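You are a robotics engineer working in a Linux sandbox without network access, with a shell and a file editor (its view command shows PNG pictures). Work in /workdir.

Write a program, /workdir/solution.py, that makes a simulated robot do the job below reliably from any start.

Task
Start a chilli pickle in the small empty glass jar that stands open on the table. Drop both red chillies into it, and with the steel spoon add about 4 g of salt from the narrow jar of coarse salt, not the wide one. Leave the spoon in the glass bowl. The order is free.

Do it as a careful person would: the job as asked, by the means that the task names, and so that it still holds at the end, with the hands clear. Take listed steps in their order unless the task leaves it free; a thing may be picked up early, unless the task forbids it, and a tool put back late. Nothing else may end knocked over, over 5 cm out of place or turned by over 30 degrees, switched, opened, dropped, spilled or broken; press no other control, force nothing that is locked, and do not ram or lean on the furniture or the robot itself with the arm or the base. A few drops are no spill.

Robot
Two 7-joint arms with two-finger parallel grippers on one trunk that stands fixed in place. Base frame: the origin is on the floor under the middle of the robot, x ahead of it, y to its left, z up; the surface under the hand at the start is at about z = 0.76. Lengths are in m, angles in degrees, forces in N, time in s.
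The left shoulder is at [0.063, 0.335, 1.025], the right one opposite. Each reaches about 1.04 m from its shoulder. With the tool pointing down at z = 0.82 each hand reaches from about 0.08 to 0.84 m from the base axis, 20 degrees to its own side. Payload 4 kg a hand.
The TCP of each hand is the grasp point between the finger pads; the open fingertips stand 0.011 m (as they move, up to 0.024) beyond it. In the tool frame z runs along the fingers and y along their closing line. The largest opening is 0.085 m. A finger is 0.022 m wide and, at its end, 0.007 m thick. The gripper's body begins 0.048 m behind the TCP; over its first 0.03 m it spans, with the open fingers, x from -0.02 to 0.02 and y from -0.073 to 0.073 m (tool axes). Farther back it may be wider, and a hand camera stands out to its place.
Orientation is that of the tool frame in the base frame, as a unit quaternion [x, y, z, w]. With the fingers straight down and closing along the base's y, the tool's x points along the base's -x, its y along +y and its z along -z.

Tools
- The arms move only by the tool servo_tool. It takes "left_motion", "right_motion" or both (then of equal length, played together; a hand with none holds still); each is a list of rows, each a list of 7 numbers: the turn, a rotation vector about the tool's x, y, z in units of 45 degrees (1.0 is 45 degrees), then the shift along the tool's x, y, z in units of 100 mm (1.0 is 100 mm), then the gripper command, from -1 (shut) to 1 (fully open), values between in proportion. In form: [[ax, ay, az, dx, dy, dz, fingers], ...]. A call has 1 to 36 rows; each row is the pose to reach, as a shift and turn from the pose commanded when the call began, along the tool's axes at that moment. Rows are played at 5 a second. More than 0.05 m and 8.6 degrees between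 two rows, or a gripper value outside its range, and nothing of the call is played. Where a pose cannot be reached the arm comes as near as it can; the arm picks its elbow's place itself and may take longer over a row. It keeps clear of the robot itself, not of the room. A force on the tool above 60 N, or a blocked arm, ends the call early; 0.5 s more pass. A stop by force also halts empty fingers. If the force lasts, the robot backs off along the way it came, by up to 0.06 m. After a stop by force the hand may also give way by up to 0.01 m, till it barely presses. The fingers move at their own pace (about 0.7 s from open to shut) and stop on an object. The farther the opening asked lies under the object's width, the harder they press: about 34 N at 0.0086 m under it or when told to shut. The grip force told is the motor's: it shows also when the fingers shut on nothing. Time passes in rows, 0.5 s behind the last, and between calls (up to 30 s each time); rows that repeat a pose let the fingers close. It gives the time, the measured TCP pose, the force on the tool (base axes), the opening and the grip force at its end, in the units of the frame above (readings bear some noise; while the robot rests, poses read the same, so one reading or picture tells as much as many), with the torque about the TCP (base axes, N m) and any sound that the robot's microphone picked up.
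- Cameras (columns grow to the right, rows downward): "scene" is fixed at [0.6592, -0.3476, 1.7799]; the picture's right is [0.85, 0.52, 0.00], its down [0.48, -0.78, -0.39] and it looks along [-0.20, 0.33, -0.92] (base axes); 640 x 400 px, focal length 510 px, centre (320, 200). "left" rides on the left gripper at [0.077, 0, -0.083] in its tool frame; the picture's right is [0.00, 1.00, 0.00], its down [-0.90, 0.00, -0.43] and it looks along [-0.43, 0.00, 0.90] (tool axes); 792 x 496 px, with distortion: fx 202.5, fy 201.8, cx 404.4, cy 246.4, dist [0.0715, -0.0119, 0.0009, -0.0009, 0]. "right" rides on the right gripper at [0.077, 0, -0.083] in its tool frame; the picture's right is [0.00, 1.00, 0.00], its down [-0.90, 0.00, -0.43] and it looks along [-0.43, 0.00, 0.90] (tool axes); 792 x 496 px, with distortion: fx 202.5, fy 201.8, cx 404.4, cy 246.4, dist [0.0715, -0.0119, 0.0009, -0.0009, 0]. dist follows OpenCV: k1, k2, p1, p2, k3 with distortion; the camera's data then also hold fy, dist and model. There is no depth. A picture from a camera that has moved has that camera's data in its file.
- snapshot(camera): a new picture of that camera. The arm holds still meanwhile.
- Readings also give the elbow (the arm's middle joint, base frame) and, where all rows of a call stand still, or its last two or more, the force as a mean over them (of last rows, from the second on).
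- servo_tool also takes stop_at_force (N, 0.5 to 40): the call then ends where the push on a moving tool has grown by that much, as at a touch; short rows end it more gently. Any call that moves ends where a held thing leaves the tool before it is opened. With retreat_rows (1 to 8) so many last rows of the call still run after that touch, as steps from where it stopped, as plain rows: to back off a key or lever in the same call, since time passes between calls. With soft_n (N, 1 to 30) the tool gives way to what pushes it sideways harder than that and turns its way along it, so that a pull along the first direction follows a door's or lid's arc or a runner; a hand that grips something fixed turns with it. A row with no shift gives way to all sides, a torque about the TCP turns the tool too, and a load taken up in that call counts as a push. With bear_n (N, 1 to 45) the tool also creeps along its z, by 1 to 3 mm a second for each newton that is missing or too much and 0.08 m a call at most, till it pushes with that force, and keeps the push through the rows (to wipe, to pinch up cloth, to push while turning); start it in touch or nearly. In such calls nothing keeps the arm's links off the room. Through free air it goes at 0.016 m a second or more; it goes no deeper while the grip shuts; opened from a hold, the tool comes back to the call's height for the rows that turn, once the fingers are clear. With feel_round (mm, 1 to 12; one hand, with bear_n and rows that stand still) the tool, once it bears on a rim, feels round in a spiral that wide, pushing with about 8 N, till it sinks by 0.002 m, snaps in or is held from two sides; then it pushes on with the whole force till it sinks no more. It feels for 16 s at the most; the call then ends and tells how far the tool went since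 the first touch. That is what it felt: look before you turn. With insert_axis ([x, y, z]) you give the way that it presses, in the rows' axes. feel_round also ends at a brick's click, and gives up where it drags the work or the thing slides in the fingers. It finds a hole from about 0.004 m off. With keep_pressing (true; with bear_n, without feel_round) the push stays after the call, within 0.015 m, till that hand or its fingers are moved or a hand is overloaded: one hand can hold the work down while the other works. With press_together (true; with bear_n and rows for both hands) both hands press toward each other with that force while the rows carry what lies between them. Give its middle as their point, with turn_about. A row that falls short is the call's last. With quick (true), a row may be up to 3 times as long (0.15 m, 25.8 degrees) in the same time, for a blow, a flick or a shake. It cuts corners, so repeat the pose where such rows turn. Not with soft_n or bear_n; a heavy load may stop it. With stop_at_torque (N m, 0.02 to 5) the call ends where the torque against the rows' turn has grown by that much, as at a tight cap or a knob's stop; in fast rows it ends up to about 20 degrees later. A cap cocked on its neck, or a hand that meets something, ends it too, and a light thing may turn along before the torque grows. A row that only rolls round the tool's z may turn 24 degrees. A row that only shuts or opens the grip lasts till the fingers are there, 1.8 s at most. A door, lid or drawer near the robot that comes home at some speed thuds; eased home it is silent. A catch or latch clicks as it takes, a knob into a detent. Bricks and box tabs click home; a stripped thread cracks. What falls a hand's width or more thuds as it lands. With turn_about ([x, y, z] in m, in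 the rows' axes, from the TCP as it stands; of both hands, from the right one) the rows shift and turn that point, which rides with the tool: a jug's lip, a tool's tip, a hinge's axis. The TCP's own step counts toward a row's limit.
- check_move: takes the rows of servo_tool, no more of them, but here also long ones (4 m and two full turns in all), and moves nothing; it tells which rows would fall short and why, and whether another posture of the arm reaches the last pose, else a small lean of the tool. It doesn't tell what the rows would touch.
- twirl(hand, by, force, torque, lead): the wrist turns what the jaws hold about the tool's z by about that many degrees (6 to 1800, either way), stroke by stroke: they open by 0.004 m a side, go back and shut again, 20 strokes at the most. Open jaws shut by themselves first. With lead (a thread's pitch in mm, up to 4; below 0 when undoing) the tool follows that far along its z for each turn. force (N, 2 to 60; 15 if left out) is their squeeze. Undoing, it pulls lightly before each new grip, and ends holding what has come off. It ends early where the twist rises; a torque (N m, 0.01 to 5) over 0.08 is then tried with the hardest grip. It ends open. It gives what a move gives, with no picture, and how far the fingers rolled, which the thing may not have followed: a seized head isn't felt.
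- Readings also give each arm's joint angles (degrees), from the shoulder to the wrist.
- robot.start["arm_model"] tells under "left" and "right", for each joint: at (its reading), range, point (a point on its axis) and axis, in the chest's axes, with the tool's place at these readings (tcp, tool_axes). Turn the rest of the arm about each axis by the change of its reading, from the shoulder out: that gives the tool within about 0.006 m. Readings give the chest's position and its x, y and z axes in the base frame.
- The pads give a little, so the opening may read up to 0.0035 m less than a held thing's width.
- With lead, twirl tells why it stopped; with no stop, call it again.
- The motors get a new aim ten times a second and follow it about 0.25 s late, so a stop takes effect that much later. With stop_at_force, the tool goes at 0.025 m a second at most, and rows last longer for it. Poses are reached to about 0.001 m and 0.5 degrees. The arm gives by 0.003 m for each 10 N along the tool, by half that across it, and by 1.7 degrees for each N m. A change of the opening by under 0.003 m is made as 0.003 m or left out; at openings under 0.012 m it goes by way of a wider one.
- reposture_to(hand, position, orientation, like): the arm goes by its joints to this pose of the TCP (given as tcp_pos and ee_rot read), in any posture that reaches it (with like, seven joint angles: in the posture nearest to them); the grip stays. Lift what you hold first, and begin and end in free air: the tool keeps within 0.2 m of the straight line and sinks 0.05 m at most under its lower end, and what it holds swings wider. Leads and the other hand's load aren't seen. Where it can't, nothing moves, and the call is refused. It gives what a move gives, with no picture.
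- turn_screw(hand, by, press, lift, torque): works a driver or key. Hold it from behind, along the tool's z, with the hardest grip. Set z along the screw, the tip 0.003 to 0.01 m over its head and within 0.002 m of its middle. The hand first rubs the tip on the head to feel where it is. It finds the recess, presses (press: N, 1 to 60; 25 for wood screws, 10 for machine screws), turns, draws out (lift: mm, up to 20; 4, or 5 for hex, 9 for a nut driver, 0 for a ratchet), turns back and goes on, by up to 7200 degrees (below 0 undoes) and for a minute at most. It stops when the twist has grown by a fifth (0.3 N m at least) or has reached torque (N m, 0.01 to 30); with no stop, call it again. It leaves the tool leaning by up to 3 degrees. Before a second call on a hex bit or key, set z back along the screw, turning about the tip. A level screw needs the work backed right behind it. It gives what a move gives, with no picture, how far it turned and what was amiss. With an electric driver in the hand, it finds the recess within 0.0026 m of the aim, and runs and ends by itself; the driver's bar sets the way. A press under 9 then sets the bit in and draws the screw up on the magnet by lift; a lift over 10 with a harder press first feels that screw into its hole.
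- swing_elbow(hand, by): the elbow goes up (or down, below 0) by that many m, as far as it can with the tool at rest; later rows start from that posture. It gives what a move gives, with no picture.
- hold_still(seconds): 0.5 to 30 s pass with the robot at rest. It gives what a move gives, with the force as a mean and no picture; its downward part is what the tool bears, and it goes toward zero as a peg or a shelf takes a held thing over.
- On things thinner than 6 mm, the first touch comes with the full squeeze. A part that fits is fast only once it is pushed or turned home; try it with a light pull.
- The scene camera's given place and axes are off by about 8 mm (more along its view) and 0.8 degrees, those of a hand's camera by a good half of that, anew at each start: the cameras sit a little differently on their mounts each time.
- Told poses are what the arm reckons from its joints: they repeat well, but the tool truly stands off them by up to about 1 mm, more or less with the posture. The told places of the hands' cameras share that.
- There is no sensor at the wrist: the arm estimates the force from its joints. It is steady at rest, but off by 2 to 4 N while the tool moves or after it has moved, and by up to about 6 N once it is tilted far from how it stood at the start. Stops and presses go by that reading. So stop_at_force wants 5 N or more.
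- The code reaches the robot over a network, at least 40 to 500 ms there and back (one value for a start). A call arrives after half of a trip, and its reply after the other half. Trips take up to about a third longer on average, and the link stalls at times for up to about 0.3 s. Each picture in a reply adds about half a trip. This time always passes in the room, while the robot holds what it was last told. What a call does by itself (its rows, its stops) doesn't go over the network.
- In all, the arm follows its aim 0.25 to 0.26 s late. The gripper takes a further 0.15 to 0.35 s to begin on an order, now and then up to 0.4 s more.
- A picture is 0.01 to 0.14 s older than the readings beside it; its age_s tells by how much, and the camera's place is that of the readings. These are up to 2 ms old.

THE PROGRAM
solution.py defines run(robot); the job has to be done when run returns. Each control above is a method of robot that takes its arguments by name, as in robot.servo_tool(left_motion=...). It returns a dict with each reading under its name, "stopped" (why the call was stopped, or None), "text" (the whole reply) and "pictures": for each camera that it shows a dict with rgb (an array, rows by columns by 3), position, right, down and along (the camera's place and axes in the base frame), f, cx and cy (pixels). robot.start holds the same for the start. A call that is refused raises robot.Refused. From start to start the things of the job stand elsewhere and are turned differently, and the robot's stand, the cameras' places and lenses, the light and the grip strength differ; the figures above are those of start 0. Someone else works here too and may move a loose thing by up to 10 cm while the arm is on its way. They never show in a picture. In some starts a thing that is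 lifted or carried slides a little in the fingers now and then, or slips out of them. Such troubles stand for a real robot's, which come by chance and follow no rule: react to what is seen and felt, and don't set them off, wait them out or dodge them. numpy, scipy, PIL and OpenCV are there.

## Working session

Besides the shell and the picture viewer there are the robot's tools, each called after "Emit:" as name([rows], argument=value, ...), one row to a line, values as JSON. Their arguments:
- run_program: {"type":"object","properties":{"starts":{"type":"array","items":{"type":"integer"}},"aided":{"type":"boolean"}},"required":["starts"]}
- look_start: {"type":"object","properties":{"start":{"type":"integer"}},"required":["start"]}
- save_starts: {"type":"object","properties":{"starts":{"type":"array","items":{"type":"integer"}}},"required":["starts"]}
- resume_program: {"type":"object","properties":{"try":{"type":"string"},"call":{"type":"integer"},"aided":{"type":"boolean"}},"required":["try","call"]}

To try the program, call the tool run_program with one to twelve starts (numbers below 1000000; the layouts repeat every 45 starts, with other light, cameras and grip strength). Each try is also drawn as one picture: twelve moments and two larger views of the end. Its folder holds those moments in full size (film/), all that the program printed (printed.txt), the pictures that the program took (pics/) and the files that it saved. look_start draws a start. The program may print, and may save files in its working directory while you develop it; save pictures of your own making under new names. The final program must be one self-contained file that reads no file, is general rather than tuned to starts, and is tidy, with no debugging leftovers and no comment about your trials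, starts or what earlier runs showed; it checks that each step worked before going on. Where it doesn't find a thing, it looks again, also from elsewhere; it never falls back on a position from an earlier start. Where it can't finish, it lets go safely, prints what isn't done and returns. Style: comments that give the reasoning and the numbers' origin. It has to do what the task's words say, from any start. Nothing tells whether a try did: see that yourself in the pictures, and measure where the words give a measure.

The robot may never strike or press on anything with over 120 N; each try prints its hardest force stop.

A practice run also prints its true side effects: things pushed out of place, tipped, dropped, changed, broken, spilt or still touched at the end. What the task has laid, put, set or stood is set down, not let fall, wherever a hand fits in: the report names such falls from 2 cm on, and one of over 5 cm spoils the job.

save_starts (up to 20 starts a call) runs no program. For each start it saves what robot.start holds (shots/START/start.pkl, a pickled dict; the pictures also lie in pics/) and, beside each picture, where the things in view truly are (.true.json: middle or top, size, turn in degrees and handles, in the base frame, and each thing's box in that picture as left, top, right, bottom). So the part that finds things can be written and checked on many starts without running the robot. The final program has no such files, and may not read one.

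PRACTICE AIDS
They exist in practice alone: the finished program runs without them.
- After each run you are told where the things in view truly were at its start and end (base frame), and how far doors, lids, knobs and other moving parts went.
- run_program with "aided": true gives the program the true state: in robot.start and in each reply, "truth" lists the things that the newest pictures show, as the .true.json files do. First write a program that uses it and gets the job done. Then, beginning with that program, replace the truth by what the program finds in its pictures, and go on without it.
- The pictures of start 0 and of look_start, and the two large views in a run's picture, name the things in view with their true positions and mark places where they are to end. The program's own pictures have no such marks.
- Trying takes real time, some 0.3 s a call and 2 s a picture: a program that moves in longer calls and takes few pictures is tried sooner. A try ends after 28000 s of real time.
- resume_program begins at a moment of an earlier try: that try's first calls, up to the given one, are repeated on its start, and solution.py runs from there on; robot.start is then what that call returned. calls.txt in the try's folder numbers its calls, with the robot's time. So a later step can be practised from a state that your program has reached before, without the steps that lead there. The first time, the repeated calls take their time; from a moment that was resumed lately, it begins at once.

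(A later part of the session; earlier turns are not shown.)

```bash
cd /workdir && awk '$1>118 && $1<180' runs/028_start49/moves.txt | cut -c1-260; echo; awk '$1>294 && $1<320' runs/028_start49/moves.txt | cut -c1-260; grep -n -i "refus" runs/028_start49/calls.txt | head -5 | cut -c1-400; grep -h "REFUSED" runs/0*/log.txt | cut -c1-120 | sort | uniq -c | sort -rn | head -20; grep -c reposture_to runs/02[5-8]*/moves.txt
```

```text
118.4 servo_tool ['reach', 'go_best', 'rest'] ('left', 20, [0.5207, 0.3301, 1.0511], [-39, -1, -38, 121, -2, 20, 3], 0.0852, [-0.4, 1.3, -2.9]) None ["left joints allow a turn about the tool's z of: [170.0, -180.0]"]
121.7 servo_tool ['reach', 'go_best', 'take_spoon'] ('right', 13, [0.5127, 0.1449, 0.8851], [40, 47, -12, 121, -9, -55, 12], 0.0365, [-1.6, -1.6, 2.3]) None ["right joints allow a turn about the tool's z of: [310.0, -310.0]"]
122.8 swing_elbow ['raise_elbow', 'reach', 'go_best'] ('right', 0, [0.5126, 0.1448, 0.8848], [41, 47, -10, 121, -8, -55, 9], 0.0365, [-1.1, -1.5, 2.3]) None []
126.9 servo_tool ['take_spoon', 'add_salt', 'insist'] ('right', 15, [0.5626, 0.1923, 0.8369], [22, 65, -40, 106, -14, -54, -47], 0.0365, [-3.0, -1.8, 2.5]) None ["right joints allow a turn about the tool's z of: [220.0, -360.0]"]
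128.4 servo_tool ['fingers', 'grasp', 'take_spoon'] ('right', 1, [0.5627, 0.1921, 0.837], [22, 65, -40, 106, -14, -54, -47], 0.0017, [-3.2, -1.6, 2.5]) None ["right joints allow a turn about the tool's z of: [220.0, -360.0]"]
130.3 servo_tool ['take_spoon', 'add_salt', 'insist'] ('right', 5, [0.5564, 0.1859, 0.9322], [20, 52, -42, 108, -24, -46, -45], 0.0017, [-2.8, -1.7, 3.8]) None ["right joints allow a turn about the tool's z of: [240.0, -360.0]"]
131.4 servo_tool ['rise', 'show_spoon', 'add_salt'] ('right', 2, [0.5568, 0.1864, 0.9601], [20, 48, -42, 107, -27, -42, -44], 0.0017, [-0.8, -2.3, 3.0]) None ["right joints allow a turn about the tool's z of: [260.0, -360.0]"]
135.4 servo_tool ['reach', 'go_best', 'show_spoon'] ('right', 12, [0.6015, -0.1151, 1.0171], [-47, 101, -105, 101, 48, 32, -41], 0.0017, [-1.1, -3.4, 4.1]) None ["right joints allow a turn about the tool's z of: [230.0, -240.0]"]
140.6 swing_elbow ['raise_elbow', 'reach', 'go_best'] ('right', 0, [0.601, -0.1152, 1.0173], [-38, 58, -47, 101, -69, 50, 53], 0.0017, [-1.2, -2.0, 3.6]) None ['right hand out of reach, approached as far as the arm can: row 1']
143.1 servo_tool ['reach', 'go_best', 'look_from'] ('left', 8, [0.6002, 0.0397, 1.0697], [22, 19, -22, 97, 53, 35, -67], 0.0852, [-0.7, 0.3, -1.7]) None ["left joints allow a turn about the tool's z of: [250.0, -210.0]"]
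145.3 servo_tool ['reach', 'go_best', 'rest'] ('right', 5, [0.5691, -0.2797, 1.0501], [-59, 39, -42, 111, -70, 54, 47], 0.0017, [-1.6, -1.2, 2.1]) None ["right joints allow a turn about the tool's z of: [220.0, -250.0]"]
147.0 swing_elbow ['raise_elbow', 'reach', 'go_best'] ('right', 0, [0.57, -0.2797, 1.0504], [-42, 33, -17, 112, -78, 68, 51], 0.0017, [-1.4, -1.6, 1.9]) None []
150.4 servo_tool ['reach', 'go_best', 'come_to'] ('left', 11, [0.8986, 0.2912, 0.9098], [5, 58, 17, 82, 39, -40, -39], 0.0852, [-2.3, 1.0, -2.0]) None ["left joints allow a turn about the tool's z of: [340.0, -360.0]"]
152.3 servo_tool ['come_to', 'take_salt_jar', 'add_salt'] ('left', 4, [0.9354, 0.2769, 0.8554], [6, 67, 17, 72, 36, -38, -40], 0.0852, [-1.8, 4.1, -2.3]) None ["left joints allow a turn about the tool's z of: [330.0, -360.0]"]
154.9 servo_tool ['take_salt_jar', 'add_salt', 'insist'] ('left', 6, [0.9754, 0.2662, 0.8118], [5, 76, 15, 58, 38, -33, -42], 0.0852, [0.7, 1.2, -3.2]) None ["left joints allow a turn about the tool's z of: [330.0, -360.0]"]
156.9 servo_tool ['fingers', 'grasp', 'take_salt_jar'] ('left', 1, [0.9749, 0.2662, 0.8111], [5, 76, 15, 58, 38, -33, -42], 0.0756, [-1.0, 1.5, -3.1]) None ["left joints allow a turn about the tool's z of: [330.0, -360.0]"]
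160.6 servo_tool ['take_salt_jar', 'add_salt', 'insist'] ('left', 11, [0.9507, 0.2731, 0.9541], [4, 58, 12, 68, 52, -28, -52], 0.0756, [1.9, 2.5, -6.1]) None ["left joints allow a turn about the tool's z of: [340.0, -360.0]"]
166.7 servo_tool ['go_to_station', 'add_salt', 'insist'] ('left', 22, [0.7161, 0.381, 1.0116], [21, 30, 42, 92, 128, -34, -46], 0.0756, [1.1, -0.4, -6.3]) None ["left joints allow a turn about the tool's z of: [250.0, -140.0]"]
170.8 servo_tool ['reach', 'go_best', 'look_into_jar'] ('right', 12, [0.6247, 0.1393, 0.9206], [33, 43, -2, 99, -146, 21, 95], 0.0017, [-1.2, -2.0, 2.3]) None ["right joints allow a turn about the tool's z of: [310.0, -210.0]"]
174.5 servo_tool ['spoon_to_station', 'bring_spoon', 'add_salt'] ('right', 6, [0.6685, 0.0491, 1.0316], [-8, 58, -30, 80, -80, 56, 44], 0.0017, [1.4, -2.2, 2.1]) None ["right joints allow a turn about the tool's z of: [220.0, -130.0]"]
176.1 swing_elbow ['raise_elbow', 'spoon_to_station', 'bring_spoon'] ('right', 0, [0.6681, 0.0488, 1.0322], [1, 54, -12, 80, -91, 67, 45], 0.0017, [0.1, -1.8, 2.6]) None []
177.8 servo_tool ['move_jar', 'bring_spoon', 'add_salt'] ('left', 5, [0.7005, 0.2831, 1.005], [43, 33, 54, 96, 136, -30, -65], 0.0756, [0.8, -1.0, -3.9]) None ["left joints allow a turn about the tool's z of: [270.0, -130.0]"]
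179.2 servo_tool ['bring_spoon', 'add_salt', 'insist'] ('right', 1, [0.6682, 0.0489, 1.0327], [0, 55, -13, 81, -93, 67, 47], 0.0017, [-0.7, -2.4, 3.6]) None ["right joints allow a turn about the tool's z of: [220.0, -130.0]"]

295.0 servo_tool ['rise', 'return_salt_jar', 'insist'] ('left', 3, [0.8918, 0.2927, 0.9602], [3, 52, 14, 83, 46, -35, -44], 0.0847, [-0.9, 0.7, -3.8]) None ["left joints allow a turn about the tool's z of: [340.0, -360.0]"]
297.4 servo_tool ['reach', 'go_best', 'show_spoon'] ('right', 4, [0.5971, -0.1157, 1.0177], [-1, 46, 14, 106, -98, 92, 61], 0.0017, [-0.7, -3.3, 2.6]) None ["right joints allow a turn about the tool's z of: [230.0, -110.0]"]
300.4 servo_tool ['reach', 'go_best', 'look_from'] ('left', 10, [0.6, 0.0382, 1.0694], [40, 18, 2, 98, 41, 29, -58], 0.0847, [0.0, 1.4, -2.6]) None ["left joints allow a turn about the tool's z of: [250.0, -210.0]"]
303.9 servo_tool ['reach', 'go_best', 'rest'] ('left', 8, [0.5198, 0.3279, 1.0495], [2, -1, 2, 122, 0, 20, 0], 0.0852, [-0.4, 0.1, -1.4]) None ["left joints allow a turn about the tool's z of: [180.0, -170.0]"]
304.9 servo_tool ['change_posture', 'reach', 'go_best'] ('right', 1, [0.5968, -0.1154, 1.0504], [-1, 42, 14, 106, -98, 91, 56], 0.0017, [0.3, -0.9, 3.3]) None ["right joints allow a turn about the tool's z of: [230.0, -120.0]"]
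307.4 hold_still ['feel', 'go_best', 'come_to'] ('left', 0, [0.5198, 0.3281, 1.0496], [2, -1, 2, 122, 0, 20, 0], 0.0852, [-0.5, -0.3, -1.7]) ('right', 0, [0.5969, -0.1155, 1.0502], [-1, 42, 14, 106, -98, 91, 56], 0.0017, [0.4, -1.4, 3.7]) None []
308.6 servo_tool ['reach', 'go_best', 'show_spoon'] ('right', 1, [0.5976, -0.117, 1.0179], [-2, 46, 14, 105, -97, 92, 60], 0.0017, [-0.8, -2.5, 3.5]) None ["right joints allow a turn about the tool's z of: [230.0, -110.0]"]
311.8 servo_tool ['reach', 'go_best', 'look_from'] ('left', 8, [0.6004, 0.0396, 1.0687], [38, 18, 0, 98, 42, 30, -59], 0.0852, [-0.5, 2.4, -3.7]) None ["left joints allow a turn about the tool's z of: [250.0, -210.0]"]
314.5 servo_tool ['reach', 'go_best', 'rest'] ('left', 8, [0.5192, 0.3297, 1.0494], [-1, -2, -1, 122, 0, 19, 0], 0.0852, [0.8, -0.4, -0.1]) None ["left joints allow a turn about the tool's z of: [180.0, -170.0]"]
316.3 servo_tool ['change_posture', 'reach', 'go_best'] ('right', 1, [0.598, -0.1155, 1.0492], [0, 43, 15, 104, -97, 92, 56], 0.0017, [-0.6, -2.1, 2.2]) None ["right joints allow a turn about the tool's z of: [230.0, -120.0]"]
318.8 hold_still ['feel', 'go_best', 'come_to'] ('left', 0, [0.5198, 0.3289, 1.0496], [-1, -1, -1, 122, 1, 20, 0], 0.0852, [0.3, 0.0, -1.7]) ('right', 0, [0.5979, -0.1157, 1.0494], [0, 43, 15, 104, -97, 92, 56], 0.0017, [-0.5, -2.0, 2.3]) None []
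319.9 servo_tool ['reach', 'go_best', 'show_spoon'] ('right', 1, [0.598, -0.1153, 1.0176], [-1, 47, 14, 104, -97, 92, 60], 0.0017, [-0.5, -1.6, 3.4]) None ["right joints allow a turn about the tool's z of: [230.0, -110.0]"]
      4    REFUSED reposture right [ -7.  61. -13.  60. -75.  81.  29.] [ -21.   32.   13.  113.   95.  -84. -127.]
      2    REFUSED reposture right [ -4.  43.  11. 102. -94.  90.  55.] [ 47.  33. -20.  99. -68. -41. -32.]
      2    REFUSED reposture right [ -4.  43.  11. 102. -94.  90.  55.] [ 40.  29. -10. 106. -22. -21. -66.]
      2    REFUSED reposture right [ -2.  43.  13. 104. -96.  91.  55.] [ 40.  29.  -9. 104. -17. -18. -71.]
      2    REFUSED reposture right [ -1.  43.  15. 104. -97.  92.  55.] [ 49.  33. -15.  98. -67. -35. -33.]
      2    REFUSED reposture right [ -1.  43.  14. 104. -97.  92.  55.] [ 49.  33. -15.  98. -68. -36. -33.]
      2    REFUSED reposture right [ -1.  43.  14. 104. -97.  92.  55.] [ 49.  33. -15.  98. -68. -35. -32.]
      2    REFUSED reposture right [ -1.  43.  14. 104. -97.  92.  55.] [ 40.  29.  -9. 104. -17. -18. -71.]
      2    REFUSED reposture right [ -1.  43.  14. 104. -96.  91.  55.] [ 49.  33. -15.  98. -68. -36. -33.]
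      2    REFUSED reposture right [ -1.  43.  14. 104. -96.  91.  55.] [ 49.  33. -15.  98. -67. -36. -33.]
      2    REFUSED reposture right [ -1.  43.  14. 104. -96.  91.  55.] [ 40.  29. -10. 104. -17. -19. -71.]
      2    REFUSED reposture right [ -1.  43.  14. 104. -96.  91.  55.] [ 39.  29. -10. 104. -16. -19. -72.]
      2    REFUSED reposture right [ -1.  42.  14. 105. -98.  91.  56.] [ 49.  33. -15.  98. -68. -35. -33.]
      2    REFUSED reposture right [ -1.  42.  14. 105. -98.  91.  56.] [ 40.  29.  -9. 104. -16. -18. -71.]
      1    REFUSED reposture right [ -8.  60. -14.  62. -75.  82.  30.] [ -21.   32.   13.  113.   95.  -84. -127.]
      1    REFUSED reposture right [ -7.  61. -13.  60. -76.  81.  29.] [ -21.   32.   13.  113.   95.  -84. -127.]
      1    REFUSED reposture right [ -4.  42.  10. 106. -97.  89.  57.] [ 41.  28. -10. 106. -27. -23. -62.]
      1    REFUSED reposture right [ -3.  42.  11. 106. -97.  89.  57.] [ 46.  34. -23.  99. -70. -44. -30.]
      1    REFUSED reposture right [ -20.   65.  -81.   86. -148.  -20.  131.] [ 26.  26. -16. 112.   3. -23. -79.]
      1    REFUSED reposture right [ -19.   61.  -75.   86. -167.  -18.  147.] [ 40.  27. -18. 111. -52. -36. -42.]
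runs/025_start18/moves.txt:1
runs/025_start20/moves.txt:0
runs/025_start21/moves.txt:0
runs/025_start23/moves.txt:1
runs/025_start28/moves.txt:1
runs/025_start29/moves.txt:0
runs/025_start4/moves.txt:1
runs/025_start5/moves.txt:0
runs/026_start0/moves.txt:0
runs/026_start10/moves.txt:0
runs/026_start13/moves.txt:0
runs/026_start2/moves.txt:0
runs/026_start3/moves.txt:0
runs/026_start6/moves.txt:0
runs/026_start7/moves.txt:0
runs/026_start9/moves.txt:0
runs/027_start1/moves.txt:2
runs/027_start16/moves.txt:0
runs/027_start18/moves.txt:0
runs/027_start2/moves.txt:0
runs/027_start25/moves.txt:1
runs/027_start3/moves.txt:0
runs/027_start7/moves.txt:0
runs/027_start8/moves.txt:1
runs/028_start49/moves.txt:0
runs/028_start54/moves.txt:0
runs/028_start57/moves.txt:0
runs/028_start62/moves.txt:2
runs/028_start63/moves.txt:3
runs/028_start68/moves.txt:2
runs/028_start71/moves.txt:0
runs/028_start73/moves.txt:0
```

```bash
cd /workdir && grep -v '   cand\|      pic' runs/028_start54/log.txt | cut -c1-200 | awk '/STEP drop both/{f=1} /salt jar|MISHAP|STEP|SOMEONE|set down/{if(!f)print} f{print}' | sed -n 1,150p
```

```text
salt jar [0.8085 0.3622 0.8835] 0.23
STEP look over the table 39.5 None
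STEP stand the pickle jar on clean cloth 91.6 None
   check salt jar [0.8106 0.3643 0.8835] [0.0003 0.0012 0.    ] 0.79 dip 47 [[0.81, 0.363, 0.821]]
   check salt jar [0.8101 0.3643 0.8835] [-0.0005  0.      0.    ] 0.73 dip 41 [[0.81, 0.363, 0.821]]
   grasp left salt jar 0.0756 32.0 [5.7, -2.8, -4.1] 156.8
   set down False stopped in row 12 (left hand): the force on the tool changed by as much as was asked; the commanded pose now lies on the row's line, as far along as the tool got [0.00061949 0.001395
   check salt jar [0.8092 0.3645 0.8835] [-0.0017 -0.     -0.0534] 0.73 dip 47 [[0.808, 0.363, 0.821]]
   SOMEONE moved salt jar [-0.002 -0.    -0.053]
   check salt jar [0.8091 0.3646 0.8835] [-0.0001  0.0001  0.    ] 0.7 dip 56 [[0.808, 0.363, 0.821]]
   check salt jar [0.8088 0.3648 0.8835] [-0.0003  0.0001  0.    ] 0.74 dip 47 [[0.808, 0.363, 0.821]]
   check salt jar [0.8084 0.3644 0.8835] [-0.0003 -0.0004  0.    ] 0.76 dip 40 [[0.808, 0.363, 0.821]]
   grasp left salt jar 0.0756 32.8 [3.0, 0.9, -2.1] 181.7
MISHAP the salt jar slipped out of the left hand  188.0 None [array([0.803, 0.364, 0.915]), array([ 0.57 , -0.281,  1.05 ])]
   check salt jar [0.8072 0.3662 0.8835] [-0.0012  0.0017  0.    ] 0.76 dip 47 [[0.807, 0.364, 0.821]]
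   check salt jar [0.8069 0.3655 0.8835] [-0.0003 -0.0006  0.    ] 0.74 dip 40 [[0.807, 0.364, 0.821]]
   grasp left salt jar 0.0752 33.1 [3.7, -0.2, -3.9] 198.7
   set down True None [-0.00209546  0.0023297   0.00055936] [3.2, 0.3, -2.5]
   check salt jar [0.8064 0.3657 0.8835] [-0.0001  0.0003  0.0004] 0.73 dip 46 [[0.806, 0.364, 0.821]]
   check salt jar [0.8064 0.3656 0.8835] [ 0.     -0.0001  0.    ] 0.74 dip 46 [[0.806, 0.364, 0.821]]
   check salt jar [0.8058 0.3658 0.8835] [-0.0006  0.0003  0.    ] 0.69 dip 40 [[0.806, 0.364, 0.821]]
   grasp left salt jar 0.0742 32.0 [5.0, -1.3, -1.3] 351.1
STEP add the salt 393.2 None
   set down True None [-0.00328892  0.00350722 -0.00006175] [4.0, 1.6, -1.1]
   check salt jar [0.8045 0.3669 0.8835] [-0.0008  0.0003  0.0011] 0.72 dip 51 [[0.804, 0.365, 0.821]]
STEP put the salt jar back 420.5 None
STEP leave the spoon in the glass bowl 446.3 None
STEP keep the pickle jar still 446.3 None
STEP drop both red chillies in 505.1 None
   check salt jar [0.804  0.3658 0.8835] [-0.0004 -0.0011  0.    ] 0.68 dip 65 [[0.804, 0.365, 0.821]]
   check salt jar [0.8042 0.366  0.8835] [0.0001 0.0001 0.    ] 0.67 dip 65 [[0.804, 0.365, 0.821]]
   check salt jar [0.804  0.3662 0.8835] [-0.0001  0.0002  0.    ] 0.69 dip 65 [[0.804, 0.365, 0.821]]
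   check salt jar [0.8042 0.3661 0.8835] [ 0.0001 -0.0001  0.    ] 0.72 dip 67 [[0.804, 0.365, 0.821]]
   check salt jar [0.805  0.3655 0.8835] [ 0.0008 -0.0005  0.    ] 0.5 dip 85 [[0.804, 0.365, 0.821]]
   check salt jar [0.8051 0.3659 0.8835] [0.0001 0.0004 0.    ] 0.7 dip 90 [[0.804, 0.365, 0.821]]
   grasp left salt jar 0.0626 32.9 [2.8, -2.0, -0.9] 531.7
   close by [0.805  0.3663 0.8835] [-0.0001  0.0004  0.    ] 0.7 [[0.804, 0.365, 0.821]]
   dab 0 [-3.  3.] left [] come [] [[0.804, 0.366, 0.838]]
   check salt jar [0.8048 0.3661 0.8835] [-0.     -0.0005  0.    ] 0.37 dip 85 [[0.804, 0.366, 0.821]]
   wider [0.8048 0.3661 0.8835] 0.37
   check salt jar [0.805  0.3662 0.8835] [0.0002 0.0001 0.    ] 0.36 dip 85 [[0.804, 0.366, 0.821]]
   wider [0.805  0.3662 0.8835] 0.36
   check salt jar [0.8041 0.3662 0.8835] [-0.0009  0.0001  0.    ] 0.72 dip 67 [[0.804, 0.366, 0.821]]
   check salt jar [0.805  0.3659 0.8835] [ 0.0009 -0.0003  0.    ] 0.48 dip 85 [[0.804, 0.366, 0.821]]
   check salt jar [0.8048 0.3661 0.8835] [-0.0002  0.0002  0.    ] 0.75 dip 90 [[0.804, 0.366, 0.821]]
   grasp left salt jar 0.0626 32.6 [4.2, -1.2, -0.9] 570.2
   close by [0.805  0.3661 0.8835] [0.0003 0.     0.    ] 0.69 [[0.804, 0.366, 0.821]]
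   dab 0 [-3.  3.] left [] come [] [[0.804, 0.366, 0.838]]
   check salt jar [0.8054 0.3659 0.8835] [ 0.0002 -0.0005  0.    ] 0.38 dip 85 [[0.804, 0.365, 0.821]]
   wider [0.8054 0.3659 0.8835] 0.38
   check salt jar [0.8054 0.3657 0.8835] [ 0.     -0.0003  0.    ] 0.35 dip 85 [[0.804, 0.365, 0.821]]
   wider [0.8054 0.3657 0.8835] 0.35
   check salt jar [0.8045 0.3659 0.8835] [-0.0009  0.0003  0.    ] 0.73 dip 67 [[0.804, 0.365, 0.821]]
   check salt jar [0.8052 0.3657 0.8835] [ 0.0007 -0.0003  0.    ] 0.51 dip 85 [[0.804, 0.365, 0.821]]
   check salt jar [0.8052 0.366  0.8835] [0.     0.0004 0.    ] 0.72 dip 90 [[0.804, 0.365, 0.821]]
   grasp left salt jar 0.0626 32.7 [3.8, -2.3, -1.3] 605.2
   close by [0.8054 0.3658 0.8835] [ 0.0002 -0.0002  0.    ] 0.7 [[0.804, 0.365, 0.821]]
MISHAP the salt jar slipped out of the left hand  613.3 None [array([0.78 , 0.365, 1.021]), array([0.806, 0.089, 0.991])]
   check salt jar [0.8034 0.3664 0.8835] [-0.0018  0.0001  0.    ] 0.69 dip 65 [[0.803, 0.366, 0.821]]
   check salt jar [0.8034 0.3665 0.8835] [0.     0.0001 0.    ] 0.66 dip 65 [[0.803, 0.366, 0.821]]
   check salt jar [0.8033 0.3665 0.8835] [-0.0001  0.      0.    ] 0.66 dip 65 [[0.803, 0.366, 0.821]]
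   check salt jar [0.803  0.3671 0.8835] [-0.0003  0.0006  0.    ] 0.75 dip 67 [[0.803, 0.366, 0.821]]
   check salt jar [0.8036 0.3665 0.8835] [ 0.0005 -0.0005  0.    ] 0.53 dip 85 [[0.803, 0.366, 0.821]]
   check salt jar [0.8037 0.367  0.8835] [0.0002 0.0005 0.    ] 0.72 dip 89 [[0.803, 0.366, 0.821]]
   grasp left salt jar 0.0626 33.0 [1.6, -0.7, -2.3] 641.5
   close by [0.804  0.3669 0.8835] [ 0.0003 -0.0001  0.    ] 0.69 [[0.803, 0.366, 0.822]]
   dab 0 [-6.  3.] left [] come [] [[0.802, 0.366, 0.838]]
   check salt jar [0.803  0.366  0.8835] [ 0.0001 -0.0001  0.    ] 0.38 dip 85 [[0.802, 0.365, 0.821]]
   wider [0.803  0.366  0.8835] 0.38
   check salt jar [0.8028 0.3659 0.8835] [-0.0002 -0.      0.    ] 0.39 dip 85 [[0.802, 0.365, 0.821]]
   wider [0.8028 0.3659 0.8835] 0.39
   check salt jar [0.8021 0.3659 0.8835] [-0.0007 -0.      0.    ] 0.73 dip 68 [[0.802, 0.365, 0.821]]
   check salt jar [0.8028 0.3659 0.8835] [0.0007 0.     0.    ] 0.47 dip 85 [[0.802, 0.365, 0.821]]
   check salt jar [0.8028 0.366  0.8835] [0.0001 0.0001 0.    ] 0.72 dip 90 [[0.802, 0.365, 0.821]]
   grasp left salt jar 0.0626 32.4 [2.8, -0.1, -3.7] 676.6
   close by [0.8032 0.3658 0.8835] [ 0.0004 -0.0002  0.    ] 0.7 [[0.802, 0.365, 0.822]]
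   dab 0 [-6.  3.] left [] come [] [[0.801, 0.366, 0.838]]
   check salt jar [0.803  0.3663 0.8835] [0.0001 0.0004 0.    ] 0.42 dip 85 [[0.802, 0.366, 0.821]]
   wider [0.803  0.3663 0.8835] 0.42
   check salt jar [0.8031 0.3664 0.8835] [0.0001 0.0001 0.    ] 0.39 dip 85 [[0.802, 0.366, 0.821]]
   wider [0.8031 0.3664 0.8835] 0.39
   check salt jar [0.8022 0.3664 0.8835] [-0.0009  0.      0.    ] 0.71 dip 67 [[0.802, 0.366, 0.821]]
   check salt jar [0.8028 0.3661 0.8835] [ 0.0005 -0.0003  0.    ] 0.51 dip 85 [[0.802, 0.366, 0.821]]
   check salt jar [0.8028 0.3665 0.8835] [0.0001 0.0004 0.    ] 0.72 dip 90 [[0.802, 0.366, 0.821]]
   grasp left salt jar 0.0626 32.8 [1.3, -1.4, -0.6] 713.2
   close by [0.8031 0.3664 0.8835] [ 0.0003 -0.0001  0.    ] 0.69 [[0.802, 0.366, 0.822]]
   dab 0 [-6.  3.] left [] come [] [[0.802, 0.366, 0.84]]
   check salt jar [0.8026 0.3661 0.8835] [-0.0004 -0.0001  0.    ] 0.42 dip 85 [[0.802, 0.366, 0.821]]
   wider [0.8026 0.3661 0.8835] 0.42
   check salt jar [0.8026 0.3662 0.8835] [0.0001 0.0001 0.    ] 0.38 dip 85 [[0.802, 0.366, 0.821]]
   wider [0.8026 0.3662 0.8835] 0.38
MISHAP the salt jar does not stay where it is set  731.9 None [array([0.778, 0.365, 1.002]), array([0.806, 0.089, 0.991])]
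   check salt jar [0.8019 0.3659 0.8835] [-0.0007 -0.0002  0.    ] 0.67 dip 65 [[0.802, 0.366, 0.821]]
   check salt jar [0.8021 0.3659 0.8835] [0.0001 0.     0.    ] 0.67 dip 65 [[0.802, 0.366, 0.821]]
   check salt jar [0.8021 0.366  0.8835] [0. 0. 0.] 0.65 dip 65 [[0.802, 0.366, 0.821]]
   check salt jar [0.8016 0.3661 0.8835] [-0.0005  0.0001  0.    ] 0.75 dip 67 [[0.802, 0.366, 0.821]]
   check salt jar [0.8027 0.3659 0.8835] [ 0.0011 -0.0002  0.    ] 0.5 dip 85 [[0.802, 0.366, 0.821]]
   check salt jar [0.8025 0.3662 0.8835] [-0.0002  0.0002  0.    ] 0.73 dip 90 [[0.802, 0.366, 0.821]]
   grasp left salt jar 0.0626 33.1 [5.0, -0.4, 1.3] 757.7
   close by [0.8027 0.3663 0.8835] [0.0002 0.0001 0.    ] 0.68 [[0.802, 0.366, 0.822]]
   dab 0 [-6.  3.] left [] come [] [[0.802, 0.365, 0.838]]
   check salt jar [0.803  0.3658 0.8835] [ 0.0001 -0.0003  0.    ] 0.43 dip 85 [[0.802, 0.365, 0.821]]
   wider [0.803  0.3658 0.8835] 0.43
   check salt jar [0.8029 0.3657 0.8835] [-0.     -0.0001  0.    ] 0.41 dip 85 [[0.802, 0.365, 0.821]]
   wider [0.8029 0.3657 0.8835] 0.41
   check salt jar [0.8024 0.3657 0.8835] [-0.0005  0.      0.    ] 0.73 dip 68 [[0.802, 0.365, 0.821]]
   check salt jar [0.8028 0.3654 0.8835] [ 0.0003 -0.0002  0.    ] 0.51 dip 85 [[0.802, 0.365, 0.821]]
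   check salt jar [0.8029 0.3657 0.8835] [0.0001 0.0002 0.    ] 0.72 dip 90 [[0.802, 0.365, 0.821]]
   grasp left salt jar 0.0626 32.7 [1.9, 0.9, 0.1] 797.3
   close by [0.803  0.3659 0.8835] [0.0002 0.0002 0.    ] 0.68 [[0.802, 0.365, 0.822]]
   dab 0 [-6.  3.] left [[-13.0, -15.0], [-11.0, 40.0], [-2.0, 41.0], [0.0, -17.0], [6.0, 42.0], [14.0, -16.0], [16.0, 41.0], [18.0, 24.0], [19.0, 5.0], [21.0, -4.0], [21.0, -40.0], [29.0, 32.0], [25.
   dab 1 [-6.  3.] left [] come [] [[0.8, 0.364, 0.832]]
   check salt jar [0.8002 0.3649 0.8835] [-0.002  -0.0007  0.    ] 0.27 dip 86 [[0.799, 0.365, 0.821]]
   wider [0.8002 0.3649 0.8835] 0.27
   check salt jar [0.8002 0.3648 0.8835] [-0.002  -0.0008  0.    ] 0.29 dip 86 [[0.799, 0.365, 0.821]]
   wider [0.8002 0.3648 0.8835] 0.29
   check salt jar [0.7994 0.3654 0.8835] [-0.0028 -0.0002  0.    ] 0.74 dip 67 [[0.799, 0.365, 0.821]]
   check salt jar [0.8001 0.365  0.8835] [ 0.0006 -0.0004  0.    ] 0.53 dip 85 [[0.799, 0.365, 0.821]]
   check salt jar [0.8003 0.365  0.8835] [0.0002 0.     0.    ] 0.72 dip 89 [[0.799, 0.365, 0.821]]
   grasp left salt jar 0.0626 33.0 [2.4, 0.2, -2.7] 841.6
   close by [0.8004 0.3649 0.8835] [ 0.0001 -0.0001  0.    ] 0.67 [[0.799, 0.364, 0.822]]
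   dab 0 [-9.  3.] left [] come [] [[0.798, 0.365, 0.838]]
   check salt jar [0.7997 0.3661 0.8835] [0.0012 0.0006 0.    ] 0.41 dip 86 [[0.799, 0.366, 0.821]]
   wider [0.7997 0.3661 0.8835] 0.41
   check salt jar [0.7998 0.366  0.8835] [ 0.0001 -0.0001  0.    ] 0.39 dip 85 [[0.799, 0.366, 0.821]]
   wider [0.7998 0.366  0.8835] 0.39
MISHAP the salt jar does not stay where it is set  859.0 None [array([0.776, 0.365, 1.003]), array([0.806, 0.089, 0.991])]
   check salt jar [0.799  0.3659 0.8835] [-0.0008 -0.0001  0.    ] 0.68 dip 65 [[0.799, 0.366, 0.821]]
   check salt jar [0.7991 0.366  0.8835] [0.0001 0.0001 0.    ] 0.64 dip 65 [[0.799, 0.366, 0.821]]
   check salt jar [0.799  0.366  0.8835] [-0.0002  0.      0.    ] 0.64 dip 65 [[0.799, 0.366, 0.821]]
   check salt jar [0.799  0.3662 0.8835] [-0.      0.0002  0.    ] 0.72 dip 67 [[0.799, 0.366, 0.821]]
   check salt jar [0.7996 0.366  0.8835] [ 0.0006 -0.0002  0.    ] 0.51 dip 85 [[0.799, 0.366, 0.821]]
   check salt jar [0.7997 0.3662 0.8835] [0.0001 0.0002 0.    ] 0.72 dip 90 [[0.799, 0.366, 0.821]]
   grasp left salt jar 0.0626 32.9 [4.1, 1.4, -0.8] 887.5
   close by [0.8    0.3661 0.8835] [ 0.0003 -0.0001  0.    ] 0.71 [[0.799, 0.366, 0.822]]
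   dab 0 [-9.  3.] left [] come [] [[0.798, 0.365, 0.838]]
   check salt jar [0.7996 0.3658 0.8835] [0.0011 0.0001 0.    ] 0.38 dip 85 [[0.799, 0.365, 0.821]]
   wider [0.7996 0.3658 0.8835] 0.38
   check salt jar [0.7995 0.3659 0.8835] [-0.0001  0.      0.    ] 0.36 dip 85 [[0.799, 0.365, 0.821]]
   wider [0.7995 0.3659 0.8835] 0.36
   check salt jar [0.7988 0.3659 0.8835] [-0.0007  0.0001  0.    ] 0.75 dip 67 [[0.799, 0.365, 0.821]]
   check salt jar [0.7996 0.3656 0.8835] [ 0.0008 -0.0003  0.    ] 0.5 dip 85 [[0.799, 0.365, 0.821]]
   check salt jar [0.7995 0.3659 0.8835] [-0.0001  0.0002  0.    ] 0.76 dip 90 [[0.799, 0.365, 0.821]]
   grasp left salt jar 0.0626 33.2 [3.7, 0.5, -0.3] 924.9
   close by [0.7997 0.3656 0.8835] [ 0.0002 -0.0003  0.    ] 0.69 [[0.799, 0.365, 0.822]]
   dab 0 [-9.  3.] left [] come [] [[0.799, 0.366, 0.839]]
   check salt jar [0.8003 0.3657 0.8835] [ 0.0021 -0.0004  0.    ] 0.47 dip 85 [[0.8, 0.365, 0.821]]
   check salt jar [0.8004 0.3657 0.8835] [0. 0. 0.] 0.41 dip 85 [[0.8, 0.365, 0.821]]
   wider [0.8004 0.3657 0.8835] 0.41
   check salt jar [0.7996 0.3662 0.8835] [-0.0008  0.0004  0.    ] 0.74 dip 67 [[0.8, 0.365, 0.821]]
```

```bash
cd /workdir && awk '$1>150 && $1<235' runs/028_start54/moves.txt | sed 's/\["left joints allow.*\]"\]//; s/\["right joints allow.*\]"\]//' | cut -c1-330; grep -v '   cand\|      pic' runs/028_start54/log.txt | cut -c1-200 | awk '/grasp left salt jar/{f=1} /STEP add the salt/{f=0} f{print}' | grep -v 'held spoon\|check\|wider'
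```

```text
150.2 servo_tool ['reach', 'go_best', 'come_to'] ('left', 12, [0.7201, 0.3597, 0.9189], [7, 40, 14, 120, 8, -44, -13], 0.085, [4.1, -0.4, -5.1]) None 
152.2 servo_tool ['come_to', 'take_salt_jar', 'add_salt'] ('left', 4, [0.7569, 0.3622, 0.8612], [6, 50, 13, 112, 6, -47, -13], 0.085, [2.9, -1.2, -3.1]) None 
154.7 servo_tool ['take_salt_jar', 'add_salt', 'insist'] ('left', 6, [0.8054, 0.3646, 0.8127], [5, 59, 13, 102, 6, -44, -14], 0.085, [5.7, -3.2, -3.8]) None 
156.8 servo_tool ['fingers', 'grasp', 'take_salt_jar'] ('left', 1, [0.8051, 0.3642, 0.8129], [5, 59, 13, 102, 6, -44, -14], 0.0756, [5.7, -2.8, -4.1]) None 
159.3 servo_tool ['take_salt_jar', 'add_salt', 'insist'] ('left', 9, [0.8053, 0.3642, 0.9536], [4, 42, 11, 102, 10, -28, -15], 0.0756, [4.9, -1.1, -8.0]) None 
162.2 servo_tool ['reach', 'go_best', 'rest'] ('right', 1, [0.5697, -0.2806, 1.05], [-34, 32, -5, 112, 98, -75, -128], 0.0014, [-0.9, 1.1, 1.0]) None 
164.7 servo_tool ['put_salt_jar_back', 'return_salt_jar', 'add_salt'] ('left', 3, [0.8053, 0.3635, 0.9024], [6, 48, 13, 103, 9, -35, -15], 0.0756, [5.5, -1.9, -7.1]) None 
168.0 servo_tool ['put_salt_jar_back', 'return_salt_jar', 'add_salt'] ('left', 23, [0.8056, 0.3645, 0.8664], [5, 52, 13, 103, 7, -39, -15], 0.0756, [5.3, -2.7, -6.2]) stopped in row 12 (left hand): the force on the tool changed by as much as was asked; the commanded pose now lies on the row's line, as far along as the tool got [
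169.3 servo_tool ['fingers', 'release', 'put_salt_jar_back'] ('left', 1, [0.8058, 0.3645, 0.8668], [5, 52, 13, 103, 7, -39, -15], 0.0853, [5.5, -1.3, -4.6]) None 
171.8 servo_tool ['put_salt_jar_back', 'return_salt_jar', 'add_salt'] ('left', 8, [0.7201, 0.3612, 0.9729], [6, 32, 13, 118, 9, -35, -13], 0.0853, [5.3, 0.7, -6.0]) None 
173.7 servo_tool ['reach', 'go_best', 'rest'] ('right', 1, [0.5697, -0.2805, 1.05], [-34, 32, -5, 112, 98, -75, -128], 0.0014, [0.2, 0.9, 1.1]) None 
175.3 servo_tool ['reach', 'go_best', 'come_to'] ('left', 2, [0.7181, 0.3605, 0.9186], [6, 40, 13, 120, 7, -44, -12], 0.0853, [5.9, -1.2, -4.0]) None 
177.3 servo_tool ['come_to', 'take_salt_jar', 'add_salt'] ('left', 4, [0.7539, 0.3616, 0.861], [6, 50, 13, 113, 6, -47, -14], 0.0853, [3.1, 0.3, -3.5]) None 
179.8 servo_tool ['take_salt_jar', 'add_salt', 'insist'] ('left', 6, [0.8031, 0.3642, 0.8115], [6, 59, 13, 102, 5, -44, -14], 0.0853, [4.5, -0.6, -1.9]) None 
181.7 servo_tool ['fingers', 'grasp', 'take_salt_jar'] ('left', 1, [0.8026, 0.3639, 0.8121], [6, 59, 13, 102, 5, -44, -14], 0.0756, [3.0, 0.9, -2.1]) None 
184.4 servo_tool ['take_salt_jar', 'add_salt', 'insist'] ('left', 9, [0.8028, 0.3641, 0.915], [5, 46, 12, 103, 8, -33, -14], 0.0, [4.8, -2.1, -3.4]) stopped in row 7 (left hand): the held thing left the tool; the commanded pose is now the measured one ["left joints allow a turn about the tool's z of: [340.0, -340.0]", 'stopped i
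186.2 hold_still ['feel', 'take_salt_jar', 'add_salt'] ('left', 0, [0.8029, 0.364, 0.915], [5, 46, 12, 103, 8, -33, -14], 0.0, [4.7, -2.1, -3.5]) ('right', 0, [0.5697, -0.2806, 1.05], [-34, 32, -5, 112, 98, -75, -128], 0.0014, [-0.2, 0.5, 0.0]) None []
188.0 servo_tool ['fingers', 'release', 'feel'] ('left', 1, [0.8029, 0.364, 0.915], [5, 46, 12, 103, 8, -33, -14], 0.0853, [4.7, -2.2, -3.5]) None 
189.0 servo_tool ['reach', 'go_best', 'rest'] ('right', 1, [0.5697, -0.2806, 1.05], [-34, 32, -5, 112, 98, -75, -128], 0.0014, [-0.1, 0.6, 0.0]) None 
190.3 servo_tool ['rise', 'take_salt_jar', 'add_salt'] ('left', 2, [0.8026, 0.3636, 0.9597], [4, 41, 11, 102, 10, -27, -14], 0.0853, [5.2, 1.1, -4.6]) None 
192.0 servo_tool ['reach', 'go_best', 'come_to'] ('left', 3, [0.7173, 0.3604, 0.9185], [5, 40, 12, 120, 7, -44, -12], 0.0853, [4.6, -0.8, -3.7]) None 
194.1 servo_tool ['come_to', 'take_salt_jar', 'add_salt'] ('left', 4, [0.7529, 0.3636, 0.8607], [5, 50, 12, 113, 5, -47, -12], 0.0853, [4.6, -1.0, -2.3]) None 
196.6 servo_tool ['take_salt_jar', 'add_salt', 'insist'] ('left', 6, [0.8016, 0.3653, 0.8115], [5, 59, 12, 102, 5, -45, -13], 0.0853, [3.1, -0.7, -3.7]) None 
198.7 servo_tool ['fingers', 'grasp', 'take_salt_jar'] ('left', 1, [0.8014, 0.3652, 0.8122], [5, 59, 12, 102, 5, -45, -13], 0.0752, [3.7, -0.2, -3.9]) None 
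201.2 servo_tool ['take_salt_jar', 'add_salt', 'insist'] ('left', 9, [0.8015, 0.3652, 0.9535], [4, 41, 10, 103, 9, -28, -14], 0.0742, [5.1, -1.8, -6.9]) None 
207.5 servo_tool ['go_to_station', 'add_salt', 'insist'] ('left', 21, [0.6206, 0.3005, 1.0131], [29, 18, 19, 106, 33, 28, 40], 0.0742, [3.6, -0.5, -8.5]) None 
214.2 servo_tool ['reach', 'go_best', 'look_into_jar'] ('right', 19, [0.924, 0.0886, 0.9308], [20, 75, 6, 22, 134, -36, -69], 0.0014, [0.5, 1.7, 1.9]) None 
221.6 servo_tool ['reach', 'go_best', 'spoon_to_station'] ('right', 19, [0.5703, -0.2801, 1.0497], [-34, 32, -5, 112, 99, -74, -128], 0.0014, [0.0, 1.6, -0.4]) None 
224.6 servo_tool ['spoon_to_station', 'bring_spoon', 'add_salt'] ('right', 7, [0.6103, -0.0359, 1.0341], [-12, 50, -17, 94, 94, -71, -126], 0.0014, [-0.9, 2.1, -1.0]) None 
226.6 servo_tool ['move_jar', 'bring_spoon', 'add_salt'] ('left', 6, [0.6167, 0.1969, 1.0064], [42, 23, 19, 100, 36, 36, 26], 0.0742, [3.3, -1.8, -8.3]) None 
228.8 servo_tool ['bring_spoon', 'add_salt', 'insist'] ('right', 1, [0.6088, -0.0382, 1.0334], [-13, 48, -18, 100, 88, -68, -121], 0.0014, [-0.4, 2.4, 0.3]) None 
230.0 servo_tool ['move_jar', 'bring_spoon', 'add_salt'] ('left', 2, [0.6159, 0.1705, 1.0136], [44, 24, 18, 97, 36, 39, 25], 0.0742, [2.7, 0.7, -7.1]) None 
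   grasp left salt jar 0.0756 32.0 [5.7, -2.8, -4.1] 156.8
   held jar [ 0.0516 -0.0027 -0.0172 27.547 ] 0.07 [-0.03, 0.06, 0.07, 0.07, 0.03, 0.04, 0.04]
   held jar [ 0.0498 -0.0027 -0.0174 31.9402] 0.07 [-0.03, 0.07, 0.07, 0.07, 0.04, 0.01, 0.03]
   set down False stopped in row 12 (left hand): the force on the tool changed by as much as was asked; the commanded pose now lies on the row's line, as far along as the tool got [0.00061949 0.001395
   SOMEONE moved salt jar [-0.002 -0.    -0.053]
   grasp left salt jar 0.0756 32.8 [3.0, 0.9, -2.1] 181.7
MISHAP the salt jar slipped out of the left hand  188.0 None [array([0.803, 0.364, 0.915]), array([ 0.57 , -0.281,  1.05 ])]
   grasp left salt jar 0.0752 33.1 [3.7, -0.2, -3.9] 198.7
   held jar [ 0.0657  0.0004 -0.024  26.1005] 0.55 [0.55, 0.55, 0.43, 0.45, 0.51, 0.48, 0.48]
   camera in jar frame [-0.048   0.0004  0.0361]
   stations [0.4 1.5 2.2 3.2 3.4 3.4] [0.62 0.1  1.03] -2
   held jar [ 0.0657  0.0007 -0.0236 26.2691] 0.59 [0.59, 0.59, 0.5, 0.59, 0.5, 0.59, 0.29]
   camera in jar frame [-0.0483  0.0007  0.0364]
   top view [0.8511 0.1148 0.878 ] 0.75 [[0.851, 0.114, 0.819]]
   held jar [ 0.0657  0.0007 -0.0235 26.2726] 0.6 [0.6, 0.6, 0.5, 0.59, 0.6, 0.5, 0.49]
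   camera in jar frame [-0.0483  0.0007  0.0365]
   LOAD False 0.0 230.0
   LOAD True 2.88 236.0
   scooped 0.072 heap 0.0663
   elbow right [-0.023  0.06   0.026] [ 16.  76. -20.  22. -15.  33. 103.] (np.float64(0.0014447119713495073), np.float64(0.4088884087782224)) 258.0
   top view [0.8516 0.1146 0.878 ] 0.75 [[0.851, 0.114, 0.819]]
   counted 3.64 alike 1.00 (change 3.28 colour 4.18)
   SALT load 2.88 spooned 2.88 total 3.49 258.0
   held jar [ 0.0656  0.0005 -0.0238 26.5234] 0.58 [0.58, 0.58, 0.58, 0.5, 0.3, 0.58, 0.58]
   camera in jar frame [-0.0479  0.0005  0.0367]
   elbow right [0.    0.127 0.033] [-11.  47. -15. 101. -94.  70.  60.] (np.float64(0.0015868185075402087), np.float64(0.275747863941897)) 270.3
   held jar [ 0.0669  0.0009 -0.0235 26.2485] 0.55 [0.55, 0.55, 0.43, 0.5, 0.43, 0.49, 0.55]
   held jar [ 0.0654  0.0005 -0.0243 26.3575] 0.58 [0.54, 0.58, 0.54, 0.58, 0.48, 0.48, 0.23]
   set down True None [-0.00209546  0.0023297   0.00055936] [3.2, 0.3, -2.5]
   spoon [253.652   -1.0344   0.057    0.0007] 0.44
   spoon [253.6409  -0.9355   0.0566   0.0009] 0.44
   grasp right spoon 0.0014 26.6 [-0.1, 3.2, 1.7] 330.5
   grasp left salt jar 0.0742 32.0 [5.0, -1.3, -1.3] 351.1
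   held jar [ 0.0622  0.0001 -0.025  27.6119] 0.62 [0.62, 0.62, 0.35, 0.62, 0.62, 0.5, 0.36]
   camera in jar frame [-0.0446  0.0001  0.04  ]
   stations [0.3 0.5 0.6 1.2 1.4 2.8] [0.62 0.1  1.03] -2
   held jar [ 0.0621  0.0004 -0.0246 28.0098] 0.64 [0.64, 0.64, 0.64, 0.61, 0.47, 0.41, 0.43]
   camera in jar frame [-0.0446  0.0004  0.0406]
   LOAD False 0.02 368.5
   LOAD True 0.66 374.4
   scooped 0.0671 heap 0.0658
   top view [0.8513 0.115  0.878 ] 0.7 [[0.851, 0.114, 0.819]]
   counted 4.42 alike 1.00 (change 3.94 colour 5.13)
   SALT load 0.66 spooned 3.54 total 4.36 393.2
   grasp left salt jar 0.0626 32.9 [2.8, -2.0, -0.9] 531.7
   close by [0.805  0.3663 0.8835] [-0.0001  0.0004  0.    ] 0.7 [[0.804, 0.365, 0.821]]
   dab 0 [-3.  3.] left [] come [] [[0.804, 0.366, 0.838]]
   grasp left salt jar 0.0626 32.6 [4.2, -1.2, -0.9] 570.2
   close by [0.805  0.3661 0.8835] [0.0003 0.     0.    ] 0.69 [[0.804, 0.366, 0.821]]
   dab 0 [-3.  3.] left [] come [] [[0.804, 0.366, 0.838]]
   grasp left salt jar 0.0626 32.7 [3.8, -2.3, -1.3] 605.2
   close by [0.8054 0.3658 0.8835] [ 0.0002 -0.0002  0.    ] 0.7 [[0.804, 0.365, 0.821]]
MISHAP the salt jar slipped out of the left hand  613.3 None [array([0.78 , 0.365, 1.021]), array([0.806, 0.089, 0.991])]
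   grasp left salt jar 0.0626 33.0 [1.6, -0.7, -2.3] 641.5
   close by [0.804  0.3669 0.8835] [ 0.0003 -0.0001  0.    ] 0.69 [[0.803, 0.366, 0.822]]
   dab 0 [-6.  3.] left [] come [] [[0.802, 0.366, 0.838]]
   grasp left salt jar 0.0626 32.4 [2.8, -0.1, -3.7] 676.6
   close by [0.8032 0.3658 0.8835] [ 0.0004 -0.0002  0.    ] 0.7 [[0.802, 0.365, 0.822]]
   dab 0 [-6.  3.] left [] come [] [[0.801, 0.366, 0.838]]
   grasp left salt jar 0.0626 32.8 [1.3, -1.4, -0.6] 713.2
   close by [0.8031 0.3664 0.8835] [ 0.0003 -0.0001  0.    ] 0.69 [[0.802, 0.366, 0.822]]
   dab 0 [-6.  3.] left [] come [] [[0.802, 0.366, 0.84]]
MISHAP the salt jar does not stay where it is set  731.9 None [array([0.778, 0.365, 1.002]), array([0.806, 0.089, 0.991])]
   grasp left salt jar 0.0626 33.1 [5.0, -0.4, 1.3] 757.7
   close by [0.8027 0.3663 0.8835] [0.0002 0.0001 0.    ] 0.68 [[0.802, 0.366, 0.822]]
   dab 0 [-6.  3.] left [] come [] [[0.802, 0.365, 0.838]]
   grasp left salt jar 0.0626 32.7 [1.9, 0.9, 0.1] 797.3
   close by [0.803  0.3659 0.8835] [0.0002 0.0002 0.    ] 0.68 [[0.802, 0.365, 0.822]]
   dab 0 [-6.  3.] left [[-13.0, -15.0], [-11.0, 40.0], [-2.0, 41.0], [0.0, -17.0], [6.0, 42.0], [14.0, -16.0], [16.0, 41.0], [18.0, 24.0], [19.0, 5.0], [21.0, -4.0], [21.0, -40.0], [29.0, 32.0], [25.
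   dab 1 [-6.  3.] left [] come [] [[0.8, 0.364, 0.832]]
   grasp left salt jar 0.0626 33.0 [2.4, 0.2, -2.7] 841.6
   close by [0.8004 0.3649 0.8835] [ 0.0001 -0.0001  0.    ] 0.67 [[0.799, 0.364, 0.822]]
   dab 0 [-9.  3.] left [] come [] [[0.798, 0.365, 0.838]]
MISHAP the salt jar does not stay where it is set  859.0 None [array([0.776, 0.365, 1.003]), array([0.806, 0.089, 0.991])]
   grasp left salt jar 0.0626 32.9 [4.1, 1.4, -0.8] 887.5
   close by [0.8    0.3661 0.8835] [ 0.0003 -0.0001  0.    ] 0.71 [[0.799, 0.366, 0.822]]
   dab 0 [-9.  3.] left [] come [] [[0.798, 0.365, 0.838]]
   grasp left salt jar 0.0626 33.2 [3.7, 0.5, -0.3] 924.9
   close by [0.7997 0.3656 0.8835] [ 0.0002 -0.0003  0.    ] 0.69 [[0.799, 0.365, 0.822]]
   dab 0 [-9.  3.] left [] come [] [[0.799, 0.366, 0.839]]
   grasp left salt jar 0.0626 32.6 [3.6, -0.8, 0.1] 962.9
   close by [0.8009 0.3659 0.8835] [ 0.0003 -0.0005  0.    ] 0.7 [[0.8, 0.365, 0.822]]
   dab 0 [-9.  3.] left [] come [] [[0.798, 0.366, 0.838]]
MISHAP the salt jar does not stay where it is set  981.7 None [array([0.774, 0.366, 1.002]), array([0.806, 0.089, 0.991])]
STEP leave the salt jar in its place 981.7 the salt jar does not stay where it is set
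STEP leave the pickle jar in its place 993.8 None
   grasp left salt jar 0.0626 33.2 [2.8, 0.0, -1.4] 1020.0
   close by [0.7993 0.3666 0.8835] [ 0. -0.  0.] 0.65 [[0.798, 0.366, 0.821]]
   dab 0 [-9.  3.] left [] come [] [[0.798, 0.365, 0.838]]
   grasp left salt jar 0.0626 33.3 [4.5, -1.6, -2.6] 1056.8
   close by [0.8001 0.3657 0.8835] [ 0.0002 -0.      0.    ] 0.69 [[0.799, 0.365, 0.821]]
   dab 0 [-9.  3.] left [[32.0, 16.0]] come [] [[0.798, 0.365, 0.839]]
   dab 1 [-9.  3.] left [] come [] [[0.798, 0.365, 0.838]]
   grasp left salt jar 0.0626 32.9 [3.9, 1.0, -1.5] 1098.3
   close by [0.8001 0.3656 0.8835] [ 0.0002 -0.      0.    ] 0.69 [[0.799, 0.365, 0.822]]
   dab 0 [-9.  3.] left [] come [] [[0.798, 0.366, 0.838]]
MISHAP the salt jar does not stay where it is set  1115.7 None [array([0.774, 0.365, 1.002]), array([ 0.57 , -0.28 ,  1.051])]
   grasp left salt jar 0.0626 32.1 [4.7, -0.5, -5.1] 1143.5
   close by [0.7995 0.3656 0.8835] [ 0.0002 -0.0001  0.    ] 0.67 [[0.798, 0.365, 0.822]]
   dab 0 [-9.  3.] left [] come [] [[0.798, 0.366, 0.838]]
   grasp left salt jar 0.0626 32.9 [4.6, -1.1, -2.8] 1180.0
   close by [0.7995 0.3658 0.8835] [ 0.0002 -0.0005  0.    ] 0.69 [[0.799, 0.366, 0.822]]
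   dab 0 [-9.  3.] left [] come [] [[0.798, 0.366, 0.838]]
   grasp left salt jar 0.0626 33.2 [2.2, -1.1, -1.9] 1216.0
   close by [0.7996 0.3666 0.8835] [ 0.0006 -0.0002  0.    ] 0.73 [[0.799, 0.366, 0.822]]
   dab 0 [-9.  3.] left [] come [] [[0.798, 0.366, 0.838]]
MISHAP the salt jar does not stay where it is set  1233.9 None [array([0.774, 0.366, 1.003]), array([ 0.57 , -0.28 ,  1.051])]
   grasp left salt jar 0.0626 33.0 [2.1, -0.9, -1.7] 1261.4
   close by [0.7999 0.3665 0.8835] [0.0002 0.     0.    ] 0.7 [[0.799, 0.366, 0.821]]
   dab 0 [-9.  3.] left [] come [] [[0.798, 0.366, 0.839]]
   grasp left salt jar 0.0626 32.6 [3.8, -2.7, -2.6] 1299.5
   close by [0.8001 0.3658 0.8835] [ 0.0002 -0.0002  0.    ] 0.71 [[0.799, 0.365, 0.821]]
   dab 0 [-9.  3.] left [] come [] [[0.798, 0.366, 0.838]]
   LATE left 0.0032 0.3 1323.2
   grasp left salt jar 0.0626 32.7 [3.1, -0.2, -2.4] 1337.3
   close by [0.7997 0.3668 0.8835] [-0.0002 -0.0002  0.    ] 0.7 [[0.799, 0.366, 0.822]]
   dab 0 [-9.  3.] left [] come [] [[0.798, 0.366, 0.839]]
MISHAP the salt jar does not stay where it is set  1356.4 None [array([0.775, 0.365, 1.002]), array([ 0.569, -0.28 ,  1.051])]
STEP leave the salt jar in its place 1356.4 the salt jar does not stay where it is set
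STEP leave the pickle jar in its place 1365.0 None
STEP clear the hands 1365.0 None
```

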